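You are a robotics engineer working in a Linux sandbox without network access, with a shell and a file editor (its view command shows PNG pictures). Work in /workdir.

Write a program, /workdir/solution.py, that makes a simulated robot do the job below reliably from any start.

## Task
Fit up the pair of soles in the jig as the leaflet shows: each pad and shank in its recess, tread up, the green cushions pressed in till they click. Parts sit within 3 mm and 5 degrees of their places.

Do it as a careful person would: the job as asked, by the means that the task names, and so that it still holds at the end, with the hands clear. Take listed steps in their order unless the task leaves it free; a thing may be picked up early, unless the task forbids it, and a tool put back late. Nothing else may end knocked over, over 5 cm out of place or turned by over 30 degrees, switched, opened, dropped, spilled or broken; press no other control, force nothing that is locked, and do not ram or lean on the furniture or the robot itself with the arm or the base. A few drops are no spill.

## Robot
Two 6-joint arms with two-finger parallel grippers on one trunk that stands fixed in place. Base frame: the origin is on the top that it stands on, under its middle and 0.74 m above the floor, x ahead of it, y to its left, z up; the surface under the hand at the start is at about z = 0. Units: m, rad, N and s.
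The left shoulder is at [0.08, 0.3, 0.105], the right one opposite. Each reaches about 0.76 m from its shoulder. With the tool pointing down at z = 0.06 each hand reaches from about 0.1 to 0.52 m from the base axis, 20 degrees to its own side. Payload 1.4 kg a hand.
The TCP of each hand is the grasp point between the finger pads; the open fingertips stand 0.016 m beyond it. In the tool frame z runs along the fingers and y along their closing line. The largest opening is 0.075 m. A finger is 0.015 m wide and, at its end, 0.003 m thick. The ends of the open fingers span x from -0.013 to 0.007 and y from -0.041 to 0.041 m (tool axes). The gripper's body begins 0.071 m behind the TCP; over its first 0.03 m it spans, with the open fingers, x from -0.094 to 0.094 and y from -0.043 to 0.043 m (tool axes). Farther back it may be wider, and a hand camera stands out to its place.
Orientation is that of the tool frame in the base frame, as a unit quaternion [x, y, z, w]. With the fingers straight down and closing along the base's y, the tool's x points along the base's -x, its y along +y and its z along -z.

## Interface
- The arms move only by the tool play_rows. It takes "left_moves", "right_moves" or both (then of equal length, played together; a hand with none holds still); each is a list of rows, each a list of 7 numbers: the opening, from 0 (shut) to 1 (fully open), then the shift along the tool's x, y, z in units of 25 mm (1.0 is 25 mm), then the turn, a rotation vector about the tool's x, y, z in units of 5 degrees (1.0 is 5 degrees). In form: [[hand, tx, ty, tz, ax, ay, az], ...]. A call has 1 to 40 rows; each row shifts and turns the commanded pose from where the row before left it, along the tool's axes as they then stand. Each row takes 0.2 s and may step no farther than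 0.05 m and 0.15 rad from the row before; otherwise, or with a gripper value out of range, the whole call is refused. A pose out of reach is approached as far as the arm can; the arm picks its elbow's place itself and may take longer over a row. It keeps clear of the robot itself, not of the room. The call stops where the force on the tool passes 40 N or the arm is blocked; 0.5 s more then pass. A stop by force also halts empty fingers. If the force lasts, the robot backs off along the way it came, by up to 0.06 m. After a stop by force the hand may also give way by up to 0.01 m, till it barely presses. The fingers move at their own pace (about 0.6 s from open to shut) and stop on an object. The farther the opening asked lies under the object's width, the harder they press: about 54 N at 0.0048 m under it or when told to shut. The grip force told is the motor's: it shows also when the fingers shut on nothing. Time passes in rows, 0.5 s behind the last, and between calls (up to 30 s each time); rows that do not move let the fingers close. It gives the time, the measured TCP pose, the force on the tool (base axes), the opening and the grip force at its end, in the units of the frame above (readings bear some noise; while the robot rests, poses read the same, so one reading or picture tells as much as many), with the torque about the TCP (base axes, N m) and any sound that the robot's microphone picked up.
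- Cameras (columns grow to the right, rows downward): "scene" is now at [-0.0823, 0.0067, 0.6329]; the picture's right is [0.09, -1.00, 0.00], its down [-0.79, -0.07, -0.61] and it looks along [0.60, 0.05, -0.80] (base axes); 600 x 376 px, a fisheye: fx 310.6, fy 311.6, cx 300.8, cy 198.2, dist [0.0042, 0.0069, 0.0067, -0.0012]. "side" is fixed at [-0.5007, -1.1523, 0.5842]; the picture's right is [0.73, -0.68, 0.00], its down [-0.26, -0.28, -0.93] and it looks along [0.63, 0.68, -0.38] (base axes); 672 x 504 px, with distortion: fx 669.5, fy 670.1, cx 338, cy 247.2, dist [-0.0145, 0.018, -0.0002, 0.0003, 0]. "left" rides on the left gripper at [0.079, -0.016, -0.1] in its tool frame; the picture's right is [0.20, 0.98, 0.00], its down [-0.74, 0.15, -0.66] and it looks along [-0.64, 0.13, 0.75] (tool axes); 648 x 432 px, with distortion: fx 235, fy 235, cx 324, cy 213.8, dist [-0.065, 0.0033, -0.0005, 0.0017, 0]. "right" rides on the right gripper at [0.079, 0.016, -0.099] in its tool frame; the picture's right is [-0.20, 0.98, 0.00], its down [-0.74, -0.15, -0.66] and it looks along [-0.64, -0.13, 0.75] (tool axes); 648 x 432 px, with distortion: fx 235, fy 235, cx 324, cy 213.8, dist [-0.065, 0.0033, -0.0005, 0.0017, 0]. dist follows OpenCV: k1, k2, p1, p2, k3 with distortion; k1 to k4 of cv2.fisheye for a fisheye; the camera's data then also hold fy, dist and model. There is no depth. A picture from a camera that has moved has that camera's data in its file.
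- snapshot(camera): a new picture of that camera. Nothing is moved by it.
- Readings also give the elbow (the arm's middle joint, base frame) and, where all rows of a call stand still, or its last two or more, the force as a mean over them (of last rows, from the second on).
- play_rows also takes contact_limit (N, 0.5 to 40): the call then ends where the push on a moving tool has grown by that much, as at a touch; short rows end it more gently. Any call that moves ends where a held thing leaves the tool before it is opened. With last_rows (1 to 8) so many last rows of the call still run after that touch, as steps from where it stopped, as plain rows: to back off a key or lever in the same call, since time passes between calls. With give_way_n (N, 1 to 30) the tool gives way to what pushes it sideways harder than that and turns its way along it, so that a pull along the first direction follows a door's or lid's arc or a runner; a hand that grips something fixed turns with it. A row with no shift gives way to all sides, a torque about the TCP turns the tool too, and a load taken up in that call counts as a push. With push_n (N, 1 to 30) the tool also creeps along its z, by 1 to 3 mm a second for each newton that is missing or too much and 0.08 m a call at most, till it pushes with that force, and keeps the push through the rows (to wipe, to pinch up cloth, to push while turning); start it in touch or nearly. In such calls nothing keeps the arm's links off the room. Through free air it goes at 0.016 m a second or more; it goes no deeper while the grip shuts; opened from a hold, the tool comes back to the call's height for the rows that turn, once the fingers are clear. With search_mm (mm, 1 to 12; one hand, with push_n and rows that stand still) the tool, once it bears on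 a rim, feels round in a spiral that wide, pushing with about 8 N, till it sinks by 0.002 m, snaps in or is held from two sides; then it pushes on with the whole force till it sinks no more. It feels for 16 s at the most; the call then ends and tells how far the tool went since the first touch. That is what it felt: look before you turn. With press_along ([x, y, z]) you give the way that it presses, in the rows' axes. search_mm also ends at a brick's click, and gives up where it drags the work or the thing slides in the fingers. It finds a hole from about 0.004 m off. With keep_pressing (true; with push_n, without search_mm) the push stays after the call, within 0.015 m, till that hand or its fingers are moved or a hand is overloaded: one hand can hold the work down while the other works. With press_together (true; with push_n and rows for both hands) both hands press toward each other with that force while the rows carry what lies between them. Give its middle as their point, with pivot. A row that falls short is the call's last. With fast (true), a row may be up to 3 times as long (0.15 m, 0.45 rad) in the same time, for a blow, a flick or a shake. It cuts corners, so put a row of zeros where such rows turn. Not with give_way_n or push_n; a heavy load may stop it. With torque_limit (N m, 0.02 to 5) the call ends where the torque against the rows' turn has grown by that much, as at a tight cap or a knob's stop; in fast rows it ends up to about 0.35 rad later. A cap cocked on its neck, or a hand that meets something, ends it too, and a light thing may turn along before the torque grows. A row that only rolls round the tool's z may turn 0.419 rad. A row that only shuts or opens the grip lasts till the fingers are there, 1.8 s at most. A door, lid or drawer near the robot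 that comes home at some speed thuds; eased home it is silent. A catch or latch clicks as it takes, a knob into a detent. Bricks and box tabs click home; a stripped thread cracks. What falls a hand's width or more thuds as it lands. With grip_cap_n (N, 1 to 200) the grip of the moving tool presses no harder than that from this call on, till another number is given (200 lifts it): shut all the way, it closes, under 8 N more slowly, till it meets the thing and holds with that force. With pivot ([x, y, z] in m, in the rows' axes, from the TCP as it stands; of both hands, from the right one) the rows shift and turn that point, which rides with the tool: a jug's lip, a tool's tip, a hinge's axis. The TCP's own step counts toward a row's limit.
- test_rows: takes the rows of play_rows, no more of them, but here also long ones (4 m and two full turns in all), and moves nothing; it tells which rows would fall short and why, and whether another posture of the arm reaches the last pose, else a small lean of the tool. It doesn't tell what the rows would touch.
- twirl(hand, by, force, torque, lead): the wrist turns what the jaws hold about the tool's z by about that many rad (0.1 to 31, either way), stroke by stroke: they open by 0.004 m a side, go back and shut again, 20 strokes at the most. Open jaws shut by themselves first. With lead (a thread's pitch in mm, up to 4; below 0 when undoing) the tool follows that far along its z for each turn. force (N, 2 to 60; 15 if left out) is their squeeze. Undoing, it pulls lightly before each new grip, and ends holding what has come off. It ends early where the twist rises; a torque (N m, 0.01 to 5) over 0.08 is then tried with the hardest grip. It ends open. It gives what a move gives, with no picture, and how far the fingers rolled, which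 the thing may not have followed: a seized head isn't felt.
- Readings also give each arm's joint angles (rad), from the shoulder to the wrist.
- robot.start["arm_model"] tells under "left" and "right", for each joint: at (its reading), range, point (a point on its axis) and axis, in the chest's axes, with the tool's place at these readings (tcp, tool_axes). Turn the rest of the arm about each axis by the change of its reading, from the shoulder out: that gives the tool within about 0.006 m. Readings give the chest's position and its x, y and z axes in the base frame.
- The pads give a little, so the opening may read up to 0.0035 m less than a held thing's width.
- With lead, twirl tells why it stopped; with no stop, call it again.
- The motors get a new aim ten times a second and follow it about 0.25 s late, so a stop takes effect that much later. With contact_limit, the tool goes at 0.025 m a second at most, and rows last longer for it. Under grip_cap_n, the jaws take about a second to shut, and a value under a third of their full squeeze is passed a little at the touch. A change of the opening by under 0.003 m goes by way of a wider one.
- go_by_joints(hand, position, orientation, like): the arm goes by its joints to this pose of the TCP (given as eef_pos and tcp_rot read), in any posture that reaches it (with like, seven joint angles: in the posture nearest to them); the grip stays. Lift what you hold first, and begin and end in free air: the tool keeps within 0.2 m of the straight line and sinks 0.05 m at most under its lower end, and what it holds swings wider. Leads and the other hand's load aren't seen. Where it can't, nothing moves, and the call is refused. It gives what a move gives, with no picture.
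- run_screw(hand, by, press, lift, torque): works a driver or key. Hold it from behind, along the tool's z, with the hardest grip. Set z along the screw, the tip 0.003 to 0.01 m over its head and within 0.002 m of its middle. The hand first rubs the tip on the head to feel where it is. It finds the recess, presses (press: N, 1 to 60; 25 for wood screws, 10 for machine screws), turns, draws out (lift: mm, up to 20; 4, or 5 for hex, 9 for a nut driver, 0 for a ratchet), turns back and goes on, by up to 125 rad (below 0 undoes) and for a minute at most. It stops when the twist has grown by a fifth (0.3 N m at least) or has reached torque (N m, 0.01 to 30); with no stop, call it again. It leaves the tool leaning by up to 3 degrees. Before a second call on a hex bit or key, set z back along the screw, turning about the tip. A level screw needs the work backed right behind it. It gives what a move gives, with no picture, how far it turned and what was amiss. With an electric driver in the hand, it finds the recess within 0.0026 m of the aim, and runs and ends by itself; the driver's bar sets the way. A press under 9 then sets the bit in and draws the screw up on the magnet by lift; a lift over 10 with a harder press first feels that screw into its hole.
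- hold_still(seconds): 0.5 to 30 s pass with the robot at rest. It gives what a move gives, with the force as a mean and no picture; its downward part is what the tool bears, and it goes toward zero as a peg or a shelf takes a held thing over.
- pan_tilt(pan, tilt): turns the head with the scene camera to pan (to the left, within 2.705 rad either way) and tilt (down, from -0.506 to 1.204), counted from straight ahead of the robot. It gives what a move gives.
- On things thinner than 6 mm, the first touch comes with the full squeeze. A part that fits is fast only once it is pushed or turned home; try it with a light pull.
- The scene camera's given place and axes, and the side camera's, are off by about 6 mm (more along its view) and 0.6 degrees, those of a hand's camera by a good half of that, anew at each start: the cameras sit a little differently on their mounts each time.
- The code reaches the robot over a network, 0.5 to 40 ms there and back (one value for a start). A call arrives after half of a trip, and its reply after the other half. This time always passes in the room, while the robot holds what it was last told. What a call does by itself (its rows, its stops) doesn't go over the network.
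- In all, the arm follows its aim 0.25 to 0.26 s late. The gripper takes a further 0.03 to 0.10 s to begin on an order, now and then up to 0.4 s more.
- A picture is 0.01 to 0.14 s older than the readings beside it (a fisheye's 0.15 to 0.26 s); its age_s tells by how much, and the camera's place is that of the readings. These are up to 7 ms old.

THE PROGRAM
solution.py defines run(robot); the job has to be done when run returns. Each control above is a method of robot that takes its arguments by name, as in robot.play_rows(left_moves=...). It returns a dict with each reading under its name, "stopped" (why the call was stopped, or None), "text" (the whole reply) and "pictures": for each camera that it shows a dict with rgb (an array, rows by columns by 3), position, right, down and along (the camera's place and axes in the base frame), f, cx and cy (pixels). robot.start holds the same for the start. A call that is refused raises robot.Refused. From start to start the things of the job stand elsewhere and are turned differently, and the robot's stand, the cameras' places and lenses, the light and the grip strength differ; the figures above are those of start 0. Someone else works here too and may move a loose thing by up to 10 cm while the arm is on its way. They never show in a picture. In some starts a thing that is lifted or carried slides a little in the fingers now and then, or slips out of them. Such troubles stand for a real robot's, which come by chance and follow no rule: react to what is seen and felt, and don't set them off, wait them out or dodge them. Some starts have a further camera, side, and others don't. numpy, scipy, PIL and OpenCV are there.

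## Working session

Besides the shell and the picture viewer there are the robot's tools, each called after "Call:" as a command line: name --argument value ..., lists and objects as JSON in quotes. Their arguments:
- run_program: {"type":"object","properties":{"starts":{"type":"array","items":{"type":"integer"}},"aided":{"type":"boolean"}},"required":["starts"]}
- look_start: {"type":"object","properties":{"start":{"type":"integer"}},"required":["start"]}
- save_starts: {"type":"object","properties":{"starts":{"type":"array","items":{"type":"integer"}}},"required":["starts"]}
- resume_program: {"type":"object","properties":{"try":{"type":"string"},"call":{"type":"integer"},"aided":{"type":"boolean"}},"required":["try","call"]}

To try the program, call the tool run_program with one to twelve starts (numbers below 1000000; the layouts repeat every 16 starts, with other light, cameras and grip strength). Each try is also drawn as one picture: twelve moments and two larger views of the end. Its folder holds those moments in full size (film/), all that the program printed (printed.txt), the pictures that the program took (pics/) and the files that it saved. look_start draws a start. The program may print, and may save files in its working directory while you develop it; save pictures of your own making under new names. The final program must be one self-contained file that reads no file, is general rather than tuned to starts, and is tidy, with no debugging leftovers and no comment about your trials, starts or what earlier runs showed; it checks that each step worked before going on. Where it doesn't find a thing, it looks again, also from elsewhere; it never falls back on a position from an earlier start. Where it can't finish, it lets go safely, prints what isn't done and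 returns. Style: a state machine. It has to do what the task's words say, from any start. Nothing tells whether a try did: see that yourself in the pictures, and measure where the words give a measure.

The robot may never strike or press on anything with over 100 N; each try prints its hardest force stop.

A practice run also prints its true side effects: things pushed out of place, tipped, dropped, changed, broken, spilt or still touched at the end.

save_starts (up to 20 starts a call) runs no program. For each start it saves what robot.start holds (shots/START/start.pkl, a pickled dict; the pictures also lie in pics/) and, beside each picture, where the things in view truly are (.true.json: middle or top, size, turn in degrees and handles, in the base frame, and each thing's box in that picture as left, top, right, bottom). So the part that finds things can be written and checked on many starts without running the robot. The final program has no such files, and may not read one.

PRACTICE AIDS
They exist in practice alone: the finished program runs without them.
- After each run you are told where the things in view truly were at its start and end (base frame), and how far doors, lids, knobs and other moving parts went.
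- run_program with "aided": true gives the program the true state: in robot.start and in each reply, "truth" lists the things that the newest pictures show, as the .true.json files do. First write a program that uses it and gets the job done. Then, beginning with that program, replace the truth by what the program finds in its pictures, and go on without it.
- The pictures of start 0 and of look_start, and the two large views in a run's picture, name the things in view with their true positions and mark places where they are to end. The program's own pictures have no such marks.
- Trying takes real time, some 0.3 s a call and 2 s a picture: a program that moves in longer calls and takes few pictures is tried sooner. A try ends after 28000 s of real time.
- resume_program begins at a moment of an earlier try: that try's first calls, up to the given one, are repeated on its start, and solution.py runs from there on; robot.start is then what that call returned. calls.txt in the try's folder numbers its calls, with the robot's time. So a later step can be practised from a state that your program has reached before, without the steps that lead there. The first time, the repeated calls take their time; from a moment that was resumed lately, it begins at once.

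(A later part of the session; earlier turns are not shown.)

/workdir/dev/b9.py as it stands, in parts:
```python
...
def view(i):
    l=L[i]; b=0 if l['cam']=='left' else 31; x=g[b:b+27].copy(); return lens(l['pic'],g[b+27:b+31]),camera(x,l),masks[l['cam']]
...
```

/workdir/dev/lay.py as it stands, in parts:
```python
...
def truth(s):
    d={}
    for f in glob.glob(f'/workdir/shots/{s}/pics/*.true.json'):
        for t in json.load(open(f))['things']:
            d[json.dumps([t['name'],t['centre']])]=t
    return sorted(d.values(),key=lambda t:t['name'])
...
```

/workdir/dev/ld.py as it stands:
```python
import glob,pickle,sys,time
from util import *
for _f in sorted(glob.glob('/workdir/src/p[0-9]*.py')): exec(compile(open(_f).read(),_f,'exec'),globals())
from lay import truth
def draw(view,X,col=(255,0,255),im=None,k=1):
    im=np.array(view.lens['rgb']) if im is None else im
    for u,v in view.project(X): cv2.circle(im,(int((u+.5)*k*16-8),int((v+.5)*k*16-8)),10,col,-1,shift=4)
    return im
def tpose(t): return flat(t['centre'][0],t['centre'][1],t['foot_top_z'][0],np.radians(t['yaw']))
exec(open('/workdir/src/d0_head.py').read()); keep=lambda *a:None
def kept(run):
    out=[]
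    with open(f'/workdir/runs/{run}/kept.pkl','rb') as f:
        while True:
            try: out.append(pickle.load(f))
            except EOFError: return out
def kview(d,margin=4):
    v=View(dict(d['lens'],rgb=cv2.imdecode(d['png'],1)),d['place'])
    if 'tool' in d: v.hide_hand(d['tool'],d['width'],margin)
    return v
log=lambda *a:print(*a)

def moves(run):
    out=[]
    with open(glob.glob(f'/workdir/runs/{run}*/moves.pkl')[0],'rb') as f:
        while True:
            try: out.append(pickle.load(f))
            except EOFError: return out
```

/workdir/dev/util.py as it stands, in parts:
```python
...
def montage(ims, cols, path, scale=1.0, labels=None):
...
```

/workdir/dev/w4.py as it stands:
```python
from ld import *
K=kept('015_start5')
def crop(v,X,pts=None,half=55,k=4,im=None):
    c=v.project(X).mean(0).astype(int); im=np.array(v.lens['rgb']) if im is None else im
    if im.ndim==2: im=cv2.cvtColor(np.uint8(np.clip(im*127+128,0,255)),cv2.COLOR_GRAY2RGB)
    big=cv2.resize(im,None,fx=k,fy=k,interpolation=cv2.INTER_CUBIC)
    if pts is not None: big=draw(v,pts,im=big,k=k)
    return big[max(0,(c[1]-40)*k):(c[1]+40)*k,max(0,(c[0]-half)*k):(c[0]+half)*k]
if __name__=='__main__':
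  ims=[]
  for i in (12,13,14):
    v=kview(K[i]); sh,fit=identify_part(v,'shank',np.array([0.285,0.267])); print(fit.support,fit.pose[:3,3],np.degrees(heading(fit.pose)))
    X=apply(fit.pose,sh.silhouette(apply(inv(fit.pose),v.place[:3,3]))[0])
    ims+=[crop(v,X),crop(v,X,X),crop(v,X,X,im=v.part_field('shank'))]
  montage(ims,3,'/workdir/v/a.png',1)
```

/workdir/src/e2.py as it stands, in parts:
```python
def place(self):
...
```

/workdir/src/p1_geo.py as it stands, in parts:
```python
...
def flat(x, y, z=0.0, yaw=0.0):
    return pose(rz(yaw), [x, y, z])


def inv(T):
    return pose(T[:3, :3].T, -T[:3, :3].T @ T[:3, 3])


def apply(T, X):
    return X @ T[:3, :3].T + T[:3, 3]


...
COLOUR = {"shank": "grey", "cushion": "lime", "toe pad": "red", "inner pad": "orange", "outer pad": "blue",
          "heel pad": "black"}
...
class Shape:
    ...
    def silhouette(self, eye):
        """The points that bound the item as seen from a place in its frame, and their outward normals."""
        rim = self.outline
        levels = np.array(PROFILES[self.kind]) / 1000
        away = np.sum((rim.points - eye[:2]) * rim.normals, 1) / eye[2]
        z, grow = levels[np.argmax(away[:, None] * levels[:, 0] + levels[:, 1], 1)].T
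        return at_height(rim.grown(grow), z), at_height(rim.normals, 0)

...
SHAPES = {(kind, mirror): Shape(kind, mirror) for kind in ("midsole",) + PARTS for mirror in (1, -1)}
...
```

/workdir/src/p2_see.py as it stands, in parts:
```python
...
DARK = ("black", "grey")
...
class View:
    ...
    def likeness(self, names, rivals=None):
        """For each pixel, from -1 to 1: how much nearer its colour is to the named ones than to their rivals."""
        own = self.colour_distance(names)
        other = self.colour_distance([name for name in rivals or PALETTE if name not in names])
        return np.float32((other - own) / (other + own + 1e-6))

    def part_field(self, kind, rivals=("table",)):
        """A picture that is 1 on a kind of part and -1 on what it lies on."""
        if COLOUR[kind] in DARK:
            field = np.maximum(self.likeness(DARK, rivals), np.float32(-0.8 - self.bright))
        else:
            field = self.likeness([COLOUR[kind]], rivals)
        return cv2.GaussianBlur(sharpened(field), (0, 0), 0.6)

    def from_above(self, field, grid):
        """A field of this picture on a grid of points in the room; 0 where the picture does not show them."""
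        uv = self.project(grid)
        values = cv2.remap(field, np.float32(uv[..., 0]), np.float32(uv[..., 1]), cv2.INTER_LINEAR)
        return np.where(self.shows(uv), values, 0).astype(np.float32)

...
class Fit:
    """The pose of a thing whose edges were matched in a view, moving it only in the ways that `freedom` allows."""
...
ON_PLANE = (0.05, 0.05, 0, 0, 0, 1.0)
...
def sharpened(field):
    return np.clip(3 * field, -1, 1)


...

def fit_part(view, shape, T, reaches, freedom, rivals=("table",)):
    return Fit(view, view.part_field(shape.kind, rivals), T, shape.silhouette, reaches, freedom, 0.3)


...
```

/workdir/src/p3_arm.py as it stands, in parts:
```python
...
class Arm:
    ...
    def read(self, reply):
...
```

View /workdir/v/a.png

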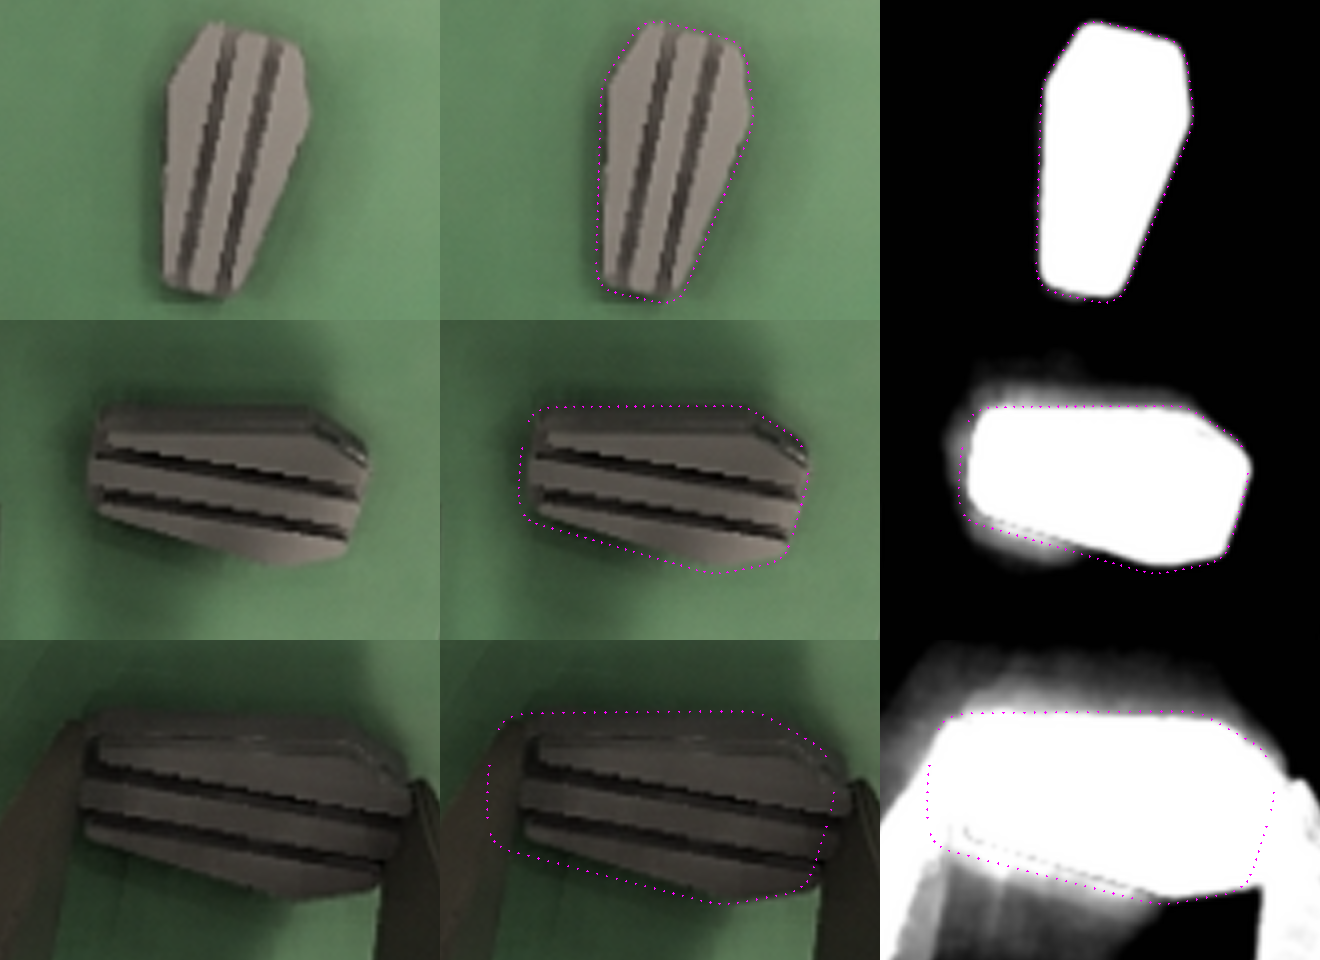

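```bash
cd /workdir/dev; ls -t *.py | head -20; cat lay.py | head -20; grep -l parts.pkl *.py; python -c "
import pickle
P=pickle.load(open('parts.pkl','rb')); print(type(P),len(P)); x=P[0] if isinstance(P,list) else list(P.items())[0]; print([type(a) if not isinstance(a,(str,int,float)) else a for a in x])"; ls ../runs/005_start1 ../runs/005_start1/pics | head -30; for r in ../runs/*/; do echo -n "$r $(ls $r/kept.pkl 2>/dev/null | wc -l) $(ls $r/pics 2>/dev/null | grep -c png); "; done
```

```text
w4.py
w3.py
w2.py
w1.py
z3.py
ld.py
z2.py
sh.py
z1.py
y12.py
y11.py
y10.py
y9.py
y8.py
y7.py
y6.py
y5.py
y4.py
y3.py
y2.py
import json,glob,numpy as np
def truth(s):
    d={}
    for f in glob.glob(f'/workdir/shots/{s}/pics/*.true.json'):
        for t in json.load(open(f))['things']:
            d[json.dumps([t['name'],t['centre']])]=t
    return sorted(d.values(),key=lambda t:t['name'])
if __name__=='__main__':
    for s in range(16):
        T=truth(s); out=[]
        for t in T:
            x,y,_=t['centre']; n=''.join(w[0] for w in t['name'].split())
            if n in('l',) or 'pad' in t['name'] or 'sole' in t['name'] or 'shank' in t['name'] or 'cushion' in t['name']:
                r=min(np.hypot(x-.06,y-.3),np.hypot(x-.06,y+.3))
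                out.append(f"{n}({x:.2f},{y:.2f},{t['yaw']:.0f})"+(f"*{r:.2f}" if (r>0.5 or r<0.17) and n!='l' else ''))
        print(s,len(out),' '.join(out))
y10.py
y11.py
y9.py
<class 'list'> 69
[<class 'dict'>, 'toe pad', -1, <class 'numpy.ndarray'>]
../runs/005_start1:
cal.pkl
calls.txt
film
film.png
kept.pkl
pics
printed.txt
solution.py

../runs/005_start1/pics:
000_left.json
000_left.png
000_right.json
000_right.png
000_scene.json
000_scene.png
000_side.json
000_side.png
007_scene.json
007_scene.png
010_scene.json
010_scene.png
013_scene.json
013_scene.png
017_left.json
017_left.png
020_left.json
020_left.png
022_left.json
../runs/002_start0/ 0 5; ../runs/003_start0/ 0 88; ../runs/004_start0/ 0 82; ../runs/005_start1/ 1 37; ../runs/005_start12/ 1 35; ../runs/005_start4/ 1 34; ../runs/005_start6/ 1 37; ../runs/006_start1/ 1 34; ../runs/006_start13/ 1 35; ../runs/006_start5/ 1 34; ../runs/007_start1/ 1 14; ../runs/008_start1/ 1 13; ../runs/009_start1/ 1 10; ../runs/010_start1/ 1 11; ../runs/011_start1/ 1 25; ../runs/012_start5/ 1 3; ../runs/013_start5/ 1 22; ../runs/014_start5/ 1 21; ../runs/015_start5/ 1 116; ../runs/016_start5/ 0 0; ../runs/017_start5/ 0 0; 
```

```bash
cd /workdir/dev; cat y9.py; cat y11.py; python -c "
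import pickle,collections
P=pickle.load(open('parts.pkl','rb')); print(collections.Counter(p[1] for p in P), P[0][0].keys())"
```

```text
from ld import *
import ld
ld.log=lambda *a:None; P=[]
for s in (1,4,6,12):
    run=f'005_start{s}'; K=kept(run); st=pickle.load(open(f'../shots/{s}/start.pkl','rb')); T=truth(s)
    class R: start=st
    room=Room(); v=kview(K[1]); _,room.jig=spot_jig(v,Grid((0.1,-0.55),(0.62,0.55),0.006)); arms={h:Arm(R,h,room) for h in SIDE}; cal=Calibration(arms,room)
    for d in K[3:]:
        a=arms[d['hand']]; a.u=d['u']; a.side=d['side']; a.width=d['width']; d['tool']=a.tool; d['place']=a.camera_on(a.tool); v=kview(d,8); a.look=lambda m:v
        if d['tag']=='cal': cal.observe(a)
        else:
            w=d['tag'].split(); kind=' '.join(w[1:-2]); xy=np.array(w[-2:],float); tt=min(T,key=lambda t:norm(xy-t['centre'][:2]))
            if kind in tt['name']: P.append((d,kind,-1 if 'right' in tt['name'] else 1,tpose(tt)))
# start 0 part views
from kfit import prep,camera,tool as ktool
L=pickle.load(open('../runs/004_start0/log.pkl','rb')); prep(L); g=pickle.load(open('m2.pkl','rb'))[0]; T=truth(0)
for l in L:
    if l['tag'].startswith('part'):
        xy=np.array(l['tag'].split()[1:],float); tt=min(T,key=lambda t:norm(xy-t['centre'][:2])); b=0 if l['cam']=='left' else 31; x=g[b:b+27]
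        d=dict(lens={k:v for k,v in l['pic'].items() if k!='rgb'},png=cv2.imencode('.png',l['pic']['rgb'])[1],place=camera(x,l),tool=ktool(x,l),width=0.075)
        P.append((d,[k for k in PARTS if k in tt['name']][0],-1 if 'right' in tt['name'] else 1,tpose(tt)))
pickle.dump(P,open('parts.pkl','wb'))
from ld import *
import collections
from scipy.optimize import least_squares
P=pickle.load(open('parts.pkl','rb')); D=collections.defaultdict(list); ims=[]
for d,kind,m,T in P:
    v=kview(d); sh=SHAPES[kind,m]; f=fit_part(v,sh,T,(7,5,3,3,3),ON_PLANE)
    if f.seen<0.8 or f.support<0.3: continue
    M=inv(v.place)@f.pose; X,N=sh.silhouette(inv(M)[:3,3]); q,n,st,ok=v.edges(v.part_field(kind),M,3,X,N); ok&=st>0.5
    D[kind].append((v,sh,f.pose,q,n,ok))
for kind,A in D.items():
    def res(x,full=False):
        PROFILES[kind]=[(0,x[0]),(x[1],x[0]),(SHAPES[kind,1].height*1000-0.3,x[2])]; r=[];aw=[]
        for j,(v,sh,T,q,n,ok) in enumerate(A):
            e=x[3+4*j:7+4*j]; M=inv(v.place)@T@flat(e[0]/1e3,e[1]/1e3,e[3]/1e3,e[2]/30); eye=inv(M)[:3,3]; X,N=sh.silhouette(eye)
            r.append(np.sum((v.pixels(apply(M,X))-q)*n,1)[ok]); aw.append((np.sum((X[:,:2]-eye[:2])*N[:,:2],1)/eye[2])[ok])
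        if full: return np.concatenate(r),np.concatenate(aw)
        return np.r_[np.concatenate(r),x[6::4]*3,x[5::4]*0.01]
    s=least_squares(res,np.r_[0,8,-1,np.zeros(4*len(A))],loss='soft_l1',f_scale=0.5,max_nfev=15)
    r,aw=res(s.x,True); print(kind,s.x[:3].round(2),np.median(np.abs(r)).round(2),s.x[6::4].round(1))
    ims.append(scatter(np.clip(aw,-1.5,1.5),np.clip(-r,-2,2),title=kind))
montage(ims,6,'../v/a.png')
Counter({'toe pad': 15, 'inner pad': 13, 'outer pad': 12, 'heel pad': 10, 'cushion': 10, 'shank': 9}) dict_keys(['tag', 'lens', 'png', 'place', 'clock', 'hand', 'u', 'side', 'aim', 'model', 'width', 'tool'])
```

```bash
cd /workdir/dev; python lay.py | python -c "
import sys
for l in sys.stdin:
    w=l.split(); print(w[0],w[1],' '.join(x for x in w[2:] if '*' in x or x.startswith(('l(','lm','rm'))))"
```

```text
0 15 hp(0.18,-0.33,-90)*0.12 l(0.66,-0.23,-90) lip(0.59,-0.51,-89)*0.57 lm(0.39,-0.37,-97) lop(0.54,0.03,100)*0.55 rm(0.37,0.14,-177) rtp(0.12,0.18,68)*0.13
1 15 hp(0.17,-0.21,118)*0.14 l(0.64,0.00,-91) lm(0.35,-0.21,-91) rip(0.15,0.26,-119)*0.10 rm(0.37,0.22,-88)
2 15 hp(0.65,-0.41,-106)*0.60 l(0.64,-0.08,-86) lm(0.35,-0.26,86) lop(0.56,0.19,-48)*0.51 rm(0.37,0.12,-88) s(0.10,0.17,-149)*0.13
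3 14 hc(0.52,-0.09,29)*0.51 lm(0.23,-0.05,-86) lop(0.68,0.46,83)*0.64 rm(0.28,0.31,-93)
4 15 l(0.66,-0.15,-88) lip(0.65,-0.66,28)*0.69 lm(0.16,-0.47,99) ltp(0.28,-0.80,87)*0.55 rm(0.37,-0.08,-88) s(0.59,0.15,-47)*0.56 s(0.38,-0.77,-48)*0.57
5 15 l(0.66,-0.11,-91) lm(0.37,-0.26,-92) rm(0.37,0.12,-88) rtp(0.17,0.25,-113)*0.12
6 15 hc(0.58,0.12,-87)*0.55 hc(0.54,-0.53,-173)*0.53 hp(0.63,-0.67,-129)*0.68 l(0.66,-0.25,-89) lm(0.16,-0.48,89) rm(0.41,-0.08,84)
7 15 l(0.66,-0.28,-89) lip(0.47,-0.64,88)*0.53 lm(0.39,-0.48,-87) ltp(0.31,-0.80,-52)*0.55 rm(0.38,-0.08,-91) rtp(0.58,0.06,79)*0.57 s(0.51,0.04,97)*0.52
8 15 hp(0.55,0.42,68)*0.50 l(0.65,0.02,-90) lm(0.33,-0.15,95) rm(0.38,0.27,-87) rop(0.20,-0.38,-101)*0.16 rtp(0.13,0.22,98)*0.11
9 14 hp(0.43,-0.68,30)*0.53 hp(0.10,0.14,96)*0.16 lm(0.39,-0.50,-99) ltp(0.55,-0.74,22)*0.66 rip(0.59,0.08,57)*0.57 rm(0.40,-0.04,-73)
10 15 hc(0.18,0.23,47)*0.14 hc(0.11,-0.43,-105)*0.14 l(0.66,-0.19,-91) lm(0.41,-0.27,79) rm(0.37,0.13,-85) rop(0.19,-0.35,-123)*0.14 rtp(0.64,0.18,-73)*0.59
11 15 hc(0.61,-0.28,161)*0.55 l(0.64,-0.01,-88) lm(0.35,-0.16,-91) lop(0.60,0.27,126)*0.54 rip(0.19,0.27,-69)*0.14 rm(0.38,0.26,-86) s(0.09,-0.16,0)*0.14
12 14 hc(0.55,-0.59,8)*0.57 hp(0.45,-0.79,-164)*0.63 lm(0.37,-0.47,-90) lop(0.54,0.07,-137)*0.53 rm(0.29,-0.06,-85) s(0.64,-0.71,-64)*0.71
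13 15 l(0.65,-0.04,-91) lip(0.62,-0.41,98)*0.57 lm(0.34,-0.28,-102) rip(0.12,0.19,-105)*0.12 rm(0.37,0.12,-88) s(0.62,0.24,-61)*0.56
14 14 hp(0.16,0.17,36)*0.16 lip(0.51,-0.65,148)*0.57 lm(0.35,-0.38,-86) lop(0.63,0.18,-46)*0.58 ltp(0.58,-0.48,44)*0.56 rm(0.37,0.02,-88)
15 14 hp(0.18,0.31,163)*0.12 lip(0.60,-0.35,-98)*0.54 lm(0.35,-0.28,-93) lop(0.57,0.26,-41)*0.51 rm(0.37,0.12,-88) s(0.54,-0.57,47)*0.55
```

```bash
cd /workdir/dev; python - <<'E'
import re
p='/workdir/src/p2_see.py'; s=open(p).read()
a=s.index('    def part_field'); b=s.index('    def from_above')
s=s[:a]+'''    def part_field(self, kind, on_sole=False):
        """A picture that is 1 on a kind of part and -1 on what it lies on, the table or a sole."""
        if COLOUR[kind] in DARK:
            red, green, blue = np.moveaxis(self.rgb, -1, 0)
            plane = red if on_sole else cv2.GaussianBlur(green - (red + blue) / 2, (0, 0), 0.7)
            around = cv2.blur(cv2.dilate(cv2.blur(plane, (3, 3)), np.ones((9, 9))), (7, 7))
            return np.clip(1 - 2 * plane / np.maximum(around, 60 if on_sole else 10), -1, 1)
        rivals = ("white", "grey") if on_sole else ("table",)
        return cv2.GaussianBlur(sharpened(self.likeness([COLOUR[kind]], rivals)), (0, 0), 0.6)

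'''+s[b:]
s=s.replace('''def fit_part(view, shape, T, reaches, freedom, rivals=("table",)):
    return Fit(view, view.part_field(shape.kind, rivals), T,''','''def fit_part(view, shape, T, reaches, freedom, on_sole=False):
    return Fit(view, view.part_field(shape.kind, on_sole), T,''')
open(p,'w').write(s)
E
sed -i 's/if f.seen<0.8 or f.support<0.3: continue/print(kind[:2],round(f.support,2),end=" ")\n    if f.seen<0.8 or f.support<0.3: continue/; s/ok&=st>0.5/ok\&=st>0.3/' y11.py; python y11.py; cat > w5.py <<'E'
from w4 import *
P=pickle.load(open('parts.pkl','rb')); ims=[]
S=[(kview(d),kind,T) for d,kind,m,T in P if kind=='heel pad'][1::3]+[(kview(K[i]),'shank',flat(0.286,0.268,0,1.42)) for i in (12,13,14)]
for v,kind,T in S:
    sh=SHAPES[kind,1]; fit=fit_part(v,sh,T,(7,5,3,2,2),ON_PLANE); print(fit.support)
    X=apply(fit.pose,sh.silhouette(apply(inv(fit.pose),v.place[:3,3]))[0])
    ims+=[crop(v,X,X,k=3),crop(v,X,X,im=v.part_field(kind),k=3)]
montage(ims,4,'/workdir/v/a.png',1)
E
python w5.py
```

```text
to 0.89 to 0.92 ou 0.87 to 0.93 in 0.96 ou 0.85 in 0.94 ou 0.89 he 0.92 to 0.95 to 0.9 in 0.94 cu 0.91 to 0.95 in 0.94 ou 0.9 ou 0.81 ou 0.89 ou 0.83 ou 0.88 ou 0.89 ou 0.85 ou 0.79 ou 0.94 sh 0.92 sh 0.91 sh 0.84 sh 0.85 sh 0.88 sh 0.92 sh 0.7 sh 0.81 sh 0.95 to 0.85 to 0.82 to 0.78 to 0.84 to 0.73 to 0.79 to 0.0 to 0.0 to 0.77 cu 0.81 cu 0.95 cu 0.89 cu 0.92 cu 0.89 cu 0.96 cu 0.93 cu 0.92 cu 0.96 in 0.84 in 0.9 in 0.85 in 0.9 in 0.9 in 0.78 in 0.78 in 0.82 in 0.92 he 0.78 he 0.85 he 0.89 he 0.95 he 0.89 he 0.79 he 0.93 he 0.93 he 0.82 toe pad [-0.05  8.95 -0.96] 0.2 [-0.5 -0.6  0.1 -0.1  0.   0.  -0.1  1.   1.6  1.3  2.1  2.   2.3]
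outer pad [ 0.43  7.66 -0.88] 0.19 [-2.2 -1.9 -1.6  0.2  0.   0.  -0.1  0.4  0.2  0.2  1.1  0. ]
inner pad [ 0.07  8.54 -1.42] 0.2 [-0.  -0.   0.   0.1 -1.  -0.2 -0.3 -0.   0.   0.6 -0.1 -0.   0.6]
heel pad [-0.27  8.11 -1.38] 0.17 [ 0.   0.  -0.1 -0.1 -0.1 -0.1  0.4 -0. ]
cushion [ 0.58  7.02 -3.78] 0.22 [-0.  -0.  -0.1 -0.1  0.  -0.  -0.   0.2]
shank [ 0.91  6.09 -0.43] 0.22 [ 0.1  0.2  0.   0.6 -2.   0.8 -0. ]
0.7669455775295774
0.9472525306790809
0.931671059613612
0.6644201135448842
0.6255394372833465
0.6693347592995638
```

View /workdir/v/a.png

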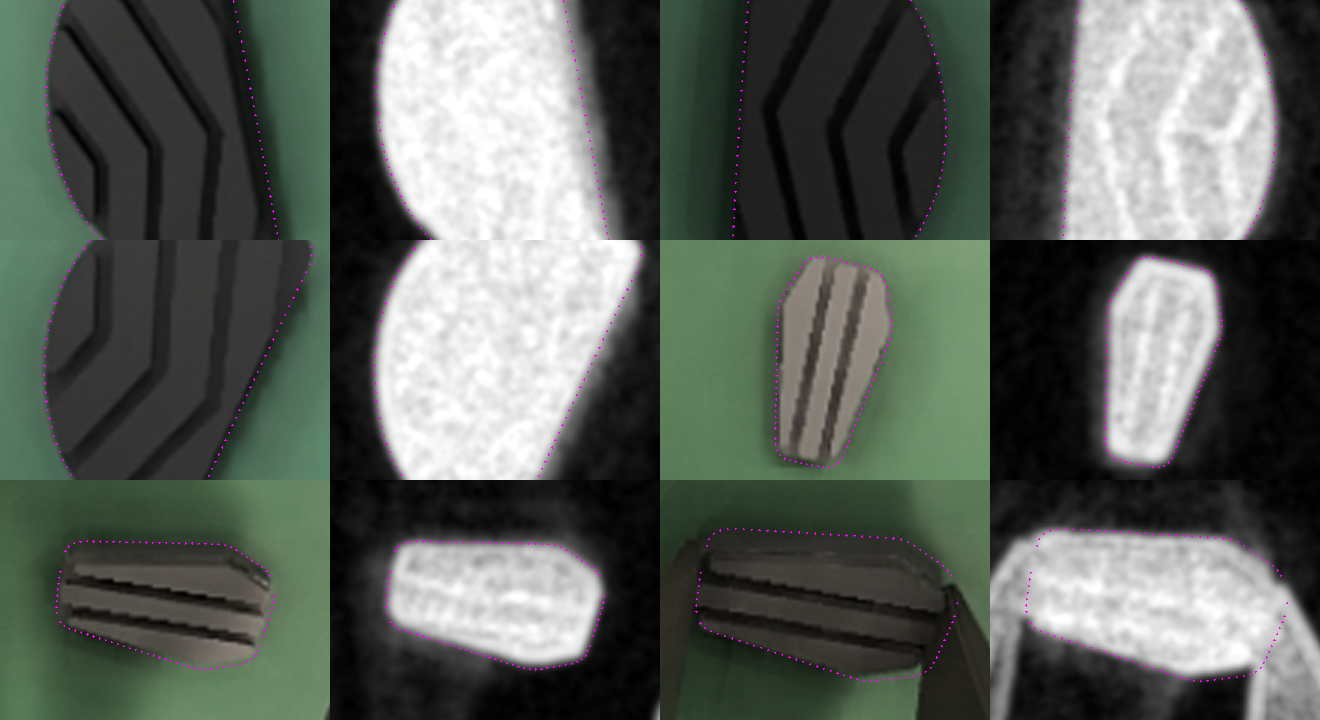

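```bash
cd /workdir/dev; python - <<'E'
from lay import truth
print(truth(0)[0])
for s in range(16):
    T=truth(s); print(s,' '.join('%s%s'%(''.join(w[0] for w in t['name'].split()),[round(x*1000,1) for x in t['size']]) for t in T if t['name'] in('shank','left midsole','left toe pad','heel pad','heel cushion')).replace(', ',','))
E
cat > w6.py <<'E'
from w4 import *
P=pickle.load(open('parts.pkl','rb')); ims=[]
for d,kind,m,T in P:
  if kind=='shank':
    v=kview(d); sh=SHAPES[kind,1]; fit=fit_part(v,sh,T,(7,5,3,2,2),ON_PLANE); print(d.get('tag'),fit.support,v.place[2,3])
    X=apply(fit.pose,sh.silhouette(apply(inv(fit.pose),v.place[:3,3]))[0])
    ims+=[crop(v,X,X,k=3,half=45)]
montage(ims,5,'/workdir/v/a.png',1)
E
python w6.py
```

```text
{'name': 'heel cushion', 'centre': [0.527, 0.288, 0.005], 'size': [0.03, 0.03, 0.01], 'yaw': -132.0, 'tilt': 0, 'foot_top_z': [0.0, 0.01], 'box': [280, 223, 305, 245]}
0 hc[30.0,30.0,10.0] hc[30.0,30.0,10.0] hp[63.0,36.0,11.0] hp[63.0,36.0,11.0] lm[96.0,262.0,24.0] ltp[70.0,44.0,11.0] s[28.0,48.0,10.0] s[28.0,48.0,10.0]
1 hc[30.0,30.0,10.0] hc[30.0,30.0,10.0] hp[63.0,36.0,11.0] hp[63.0,36.0,11.0] lm[96.0,262.0,24.0] ltp[70.0,44.0,11.0] s[28.0,48.0,10.0] s[28.0,48.0,10.0]
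2 hc[30.0,30.0,10.0] hc[30.0,30.0,10.0] hp[63.0,36.0,11.0] hp[63.0,36.0,11.0] lm[96.0,262.0,24.0] ltp[70.0,44.0,11.0] s[28.0,48.0,10.0] s[28.0,48.0,10.0]
3 hc[30.0,30.0,10.0] hc[30.0,30.0,10.0] hp[63.0,36.0,11.0] hp[63.0,36.0,11.0] lm[96.0,262.0,24.0] ltp[70.0,44.0,11.0] s[28.0,48.0,10.0] s[28.0,48.0,10.0]
4 hc[30.0,30.0,10.0] hc[30.0,30.0,10.0] hp[63.0,36.0,11.0] hp[63.0,36.0,11.0] lm[96.0,262.0,24.0] ltp[70.0,44.0,11.0] s[28.0,48.0,10.0] s[28.0,48.0,10.0]
5 hc[30.0,30.0,10.0] hc[30.0,30.0,10.0] hp[63.0,36.0,11.0] hp[63.0,36.0,11.0] lm[96.0,262.0,24.0] ltp[70.0,44.0,11.0] s[28.0,48.0,10.0] s[28.0,48.0,10.0]
6 hc[30.0,30.0,10.0] hc[30.0,30.0,10.0] hp[63.0,36.0,11.0] hp[63.0,36.0,11.0] lm[96.0,262.0,24.0] ltp[70.0,44.0,11.0] s[28.0,48.0,10.0] s[28.0,48.0,10.0]
7 hc[30.0,30.0,10.0] hc[30.0,30.0,10.0] hp[63.0,36.0,11.0] hp[63.0,36.0,11.0] lm[96.0,262.0,24.0] ltp[70.0,44.0,11.0] s[28.0,48.0,10.0] s[28.0,48.0,10.0]
8 hc[30.0,30.0,10.0] hc[30.0,30.0,10.0] hp[63.0,36.0,11.0] hp[63.0,36.0,11.0] lm[96.0,262.0,24.0] ltp[70.0,44.0,11.0] s[28.0,48.0,10.0] s[28.0,48.0,10.0]
9 hc[30.0,30.0,10.0] hc[30.0,30.0,10.0] hp[63.0,36.0,11.0] hp[63.0,36.0,11.0] lm[96.0,262.0,24.0] ltp[70.0,44.0,11.0] s[28.0,48.0,10.0] s[28.0,48.0,10.0]
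10 hc[30.0,30.0,10.0] hc[30.0,30.0,10.0] hp[63.0,36.0,11.0] hp[63.0,36.0,11.0] lm[96.0,262.0,24.0] ltp[70.0,44.0,11.0] s[28.0,48.0,10.0] s[28.0,48.0,10.0]
11 hc[30.0,30.0,10.0] hc[30.0,30.0,10.0] hp[63.0,36.0,11.0] hp[63.0,36.0,11.0] lm[96.0,262.0,24.0] ltp[70.0,44.0,11.0] s[28.0,48.0,10.0] s[28.0,48.0,10.0]
12 hc[30.0,30.0,10.0] hc[30.0,30.0,10.0] hp[63.0,36.0,11.0] hp[63.0,36.0,11.0] lm[96.0,262.0,24.0] ltp[70.0,44.0,11.0] s[28.0,48.0,10.0] s[28.0,48.0,10.0]
13 hc[30.0,30.0,10.0] hc[30.0,30.0,10.0] hp[63.0,36.0,11.0] hp[63.0,36.0,11.0] lm[96.0,262.0,24.0] ltp[70.0,44.0,11.0] s[28.0,48.0,10.0] s[28.0,48.0,10.0]
14 hc[30.0,30.0,10.0] hc[30.0,30.0,10.0] hp[63.0,36.0,11.0] hp[63.0,36.0,11.0] lm[96.0,262.0,24.0] ltp[70.0,44.0,11.0] s[28.0,48.0,10.0] s[28.0,48.0,10.0]
15 hc[30.0,30.0,10.0] hc[30.0,30.0,10.0] hp[63.0,36.0,11.0] hp[63.0,36.0,11.0] lm[96.0,262.0,24.0] ltp[70.0,44.0,11.0] s[28.0,48.0,10.0] s[28.0,48.0,10.0]
None 0.924102591691094 0.13078378287317025
None 0.9114192267191489 0.13623906721553125
None 0.8395235796192086 0.11299359848622828
None 0.8534884150824567 0.1096909442731034
None 0.8848275222693687 0.10821976684798157
None 0.9136235133532442 0.17153229730618597
None 0.7057752250759104 0.1780856012087315
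None 0.8170182116362301 0.09870422173323148
None 0.9494897970673782 0.13997773572106112
```

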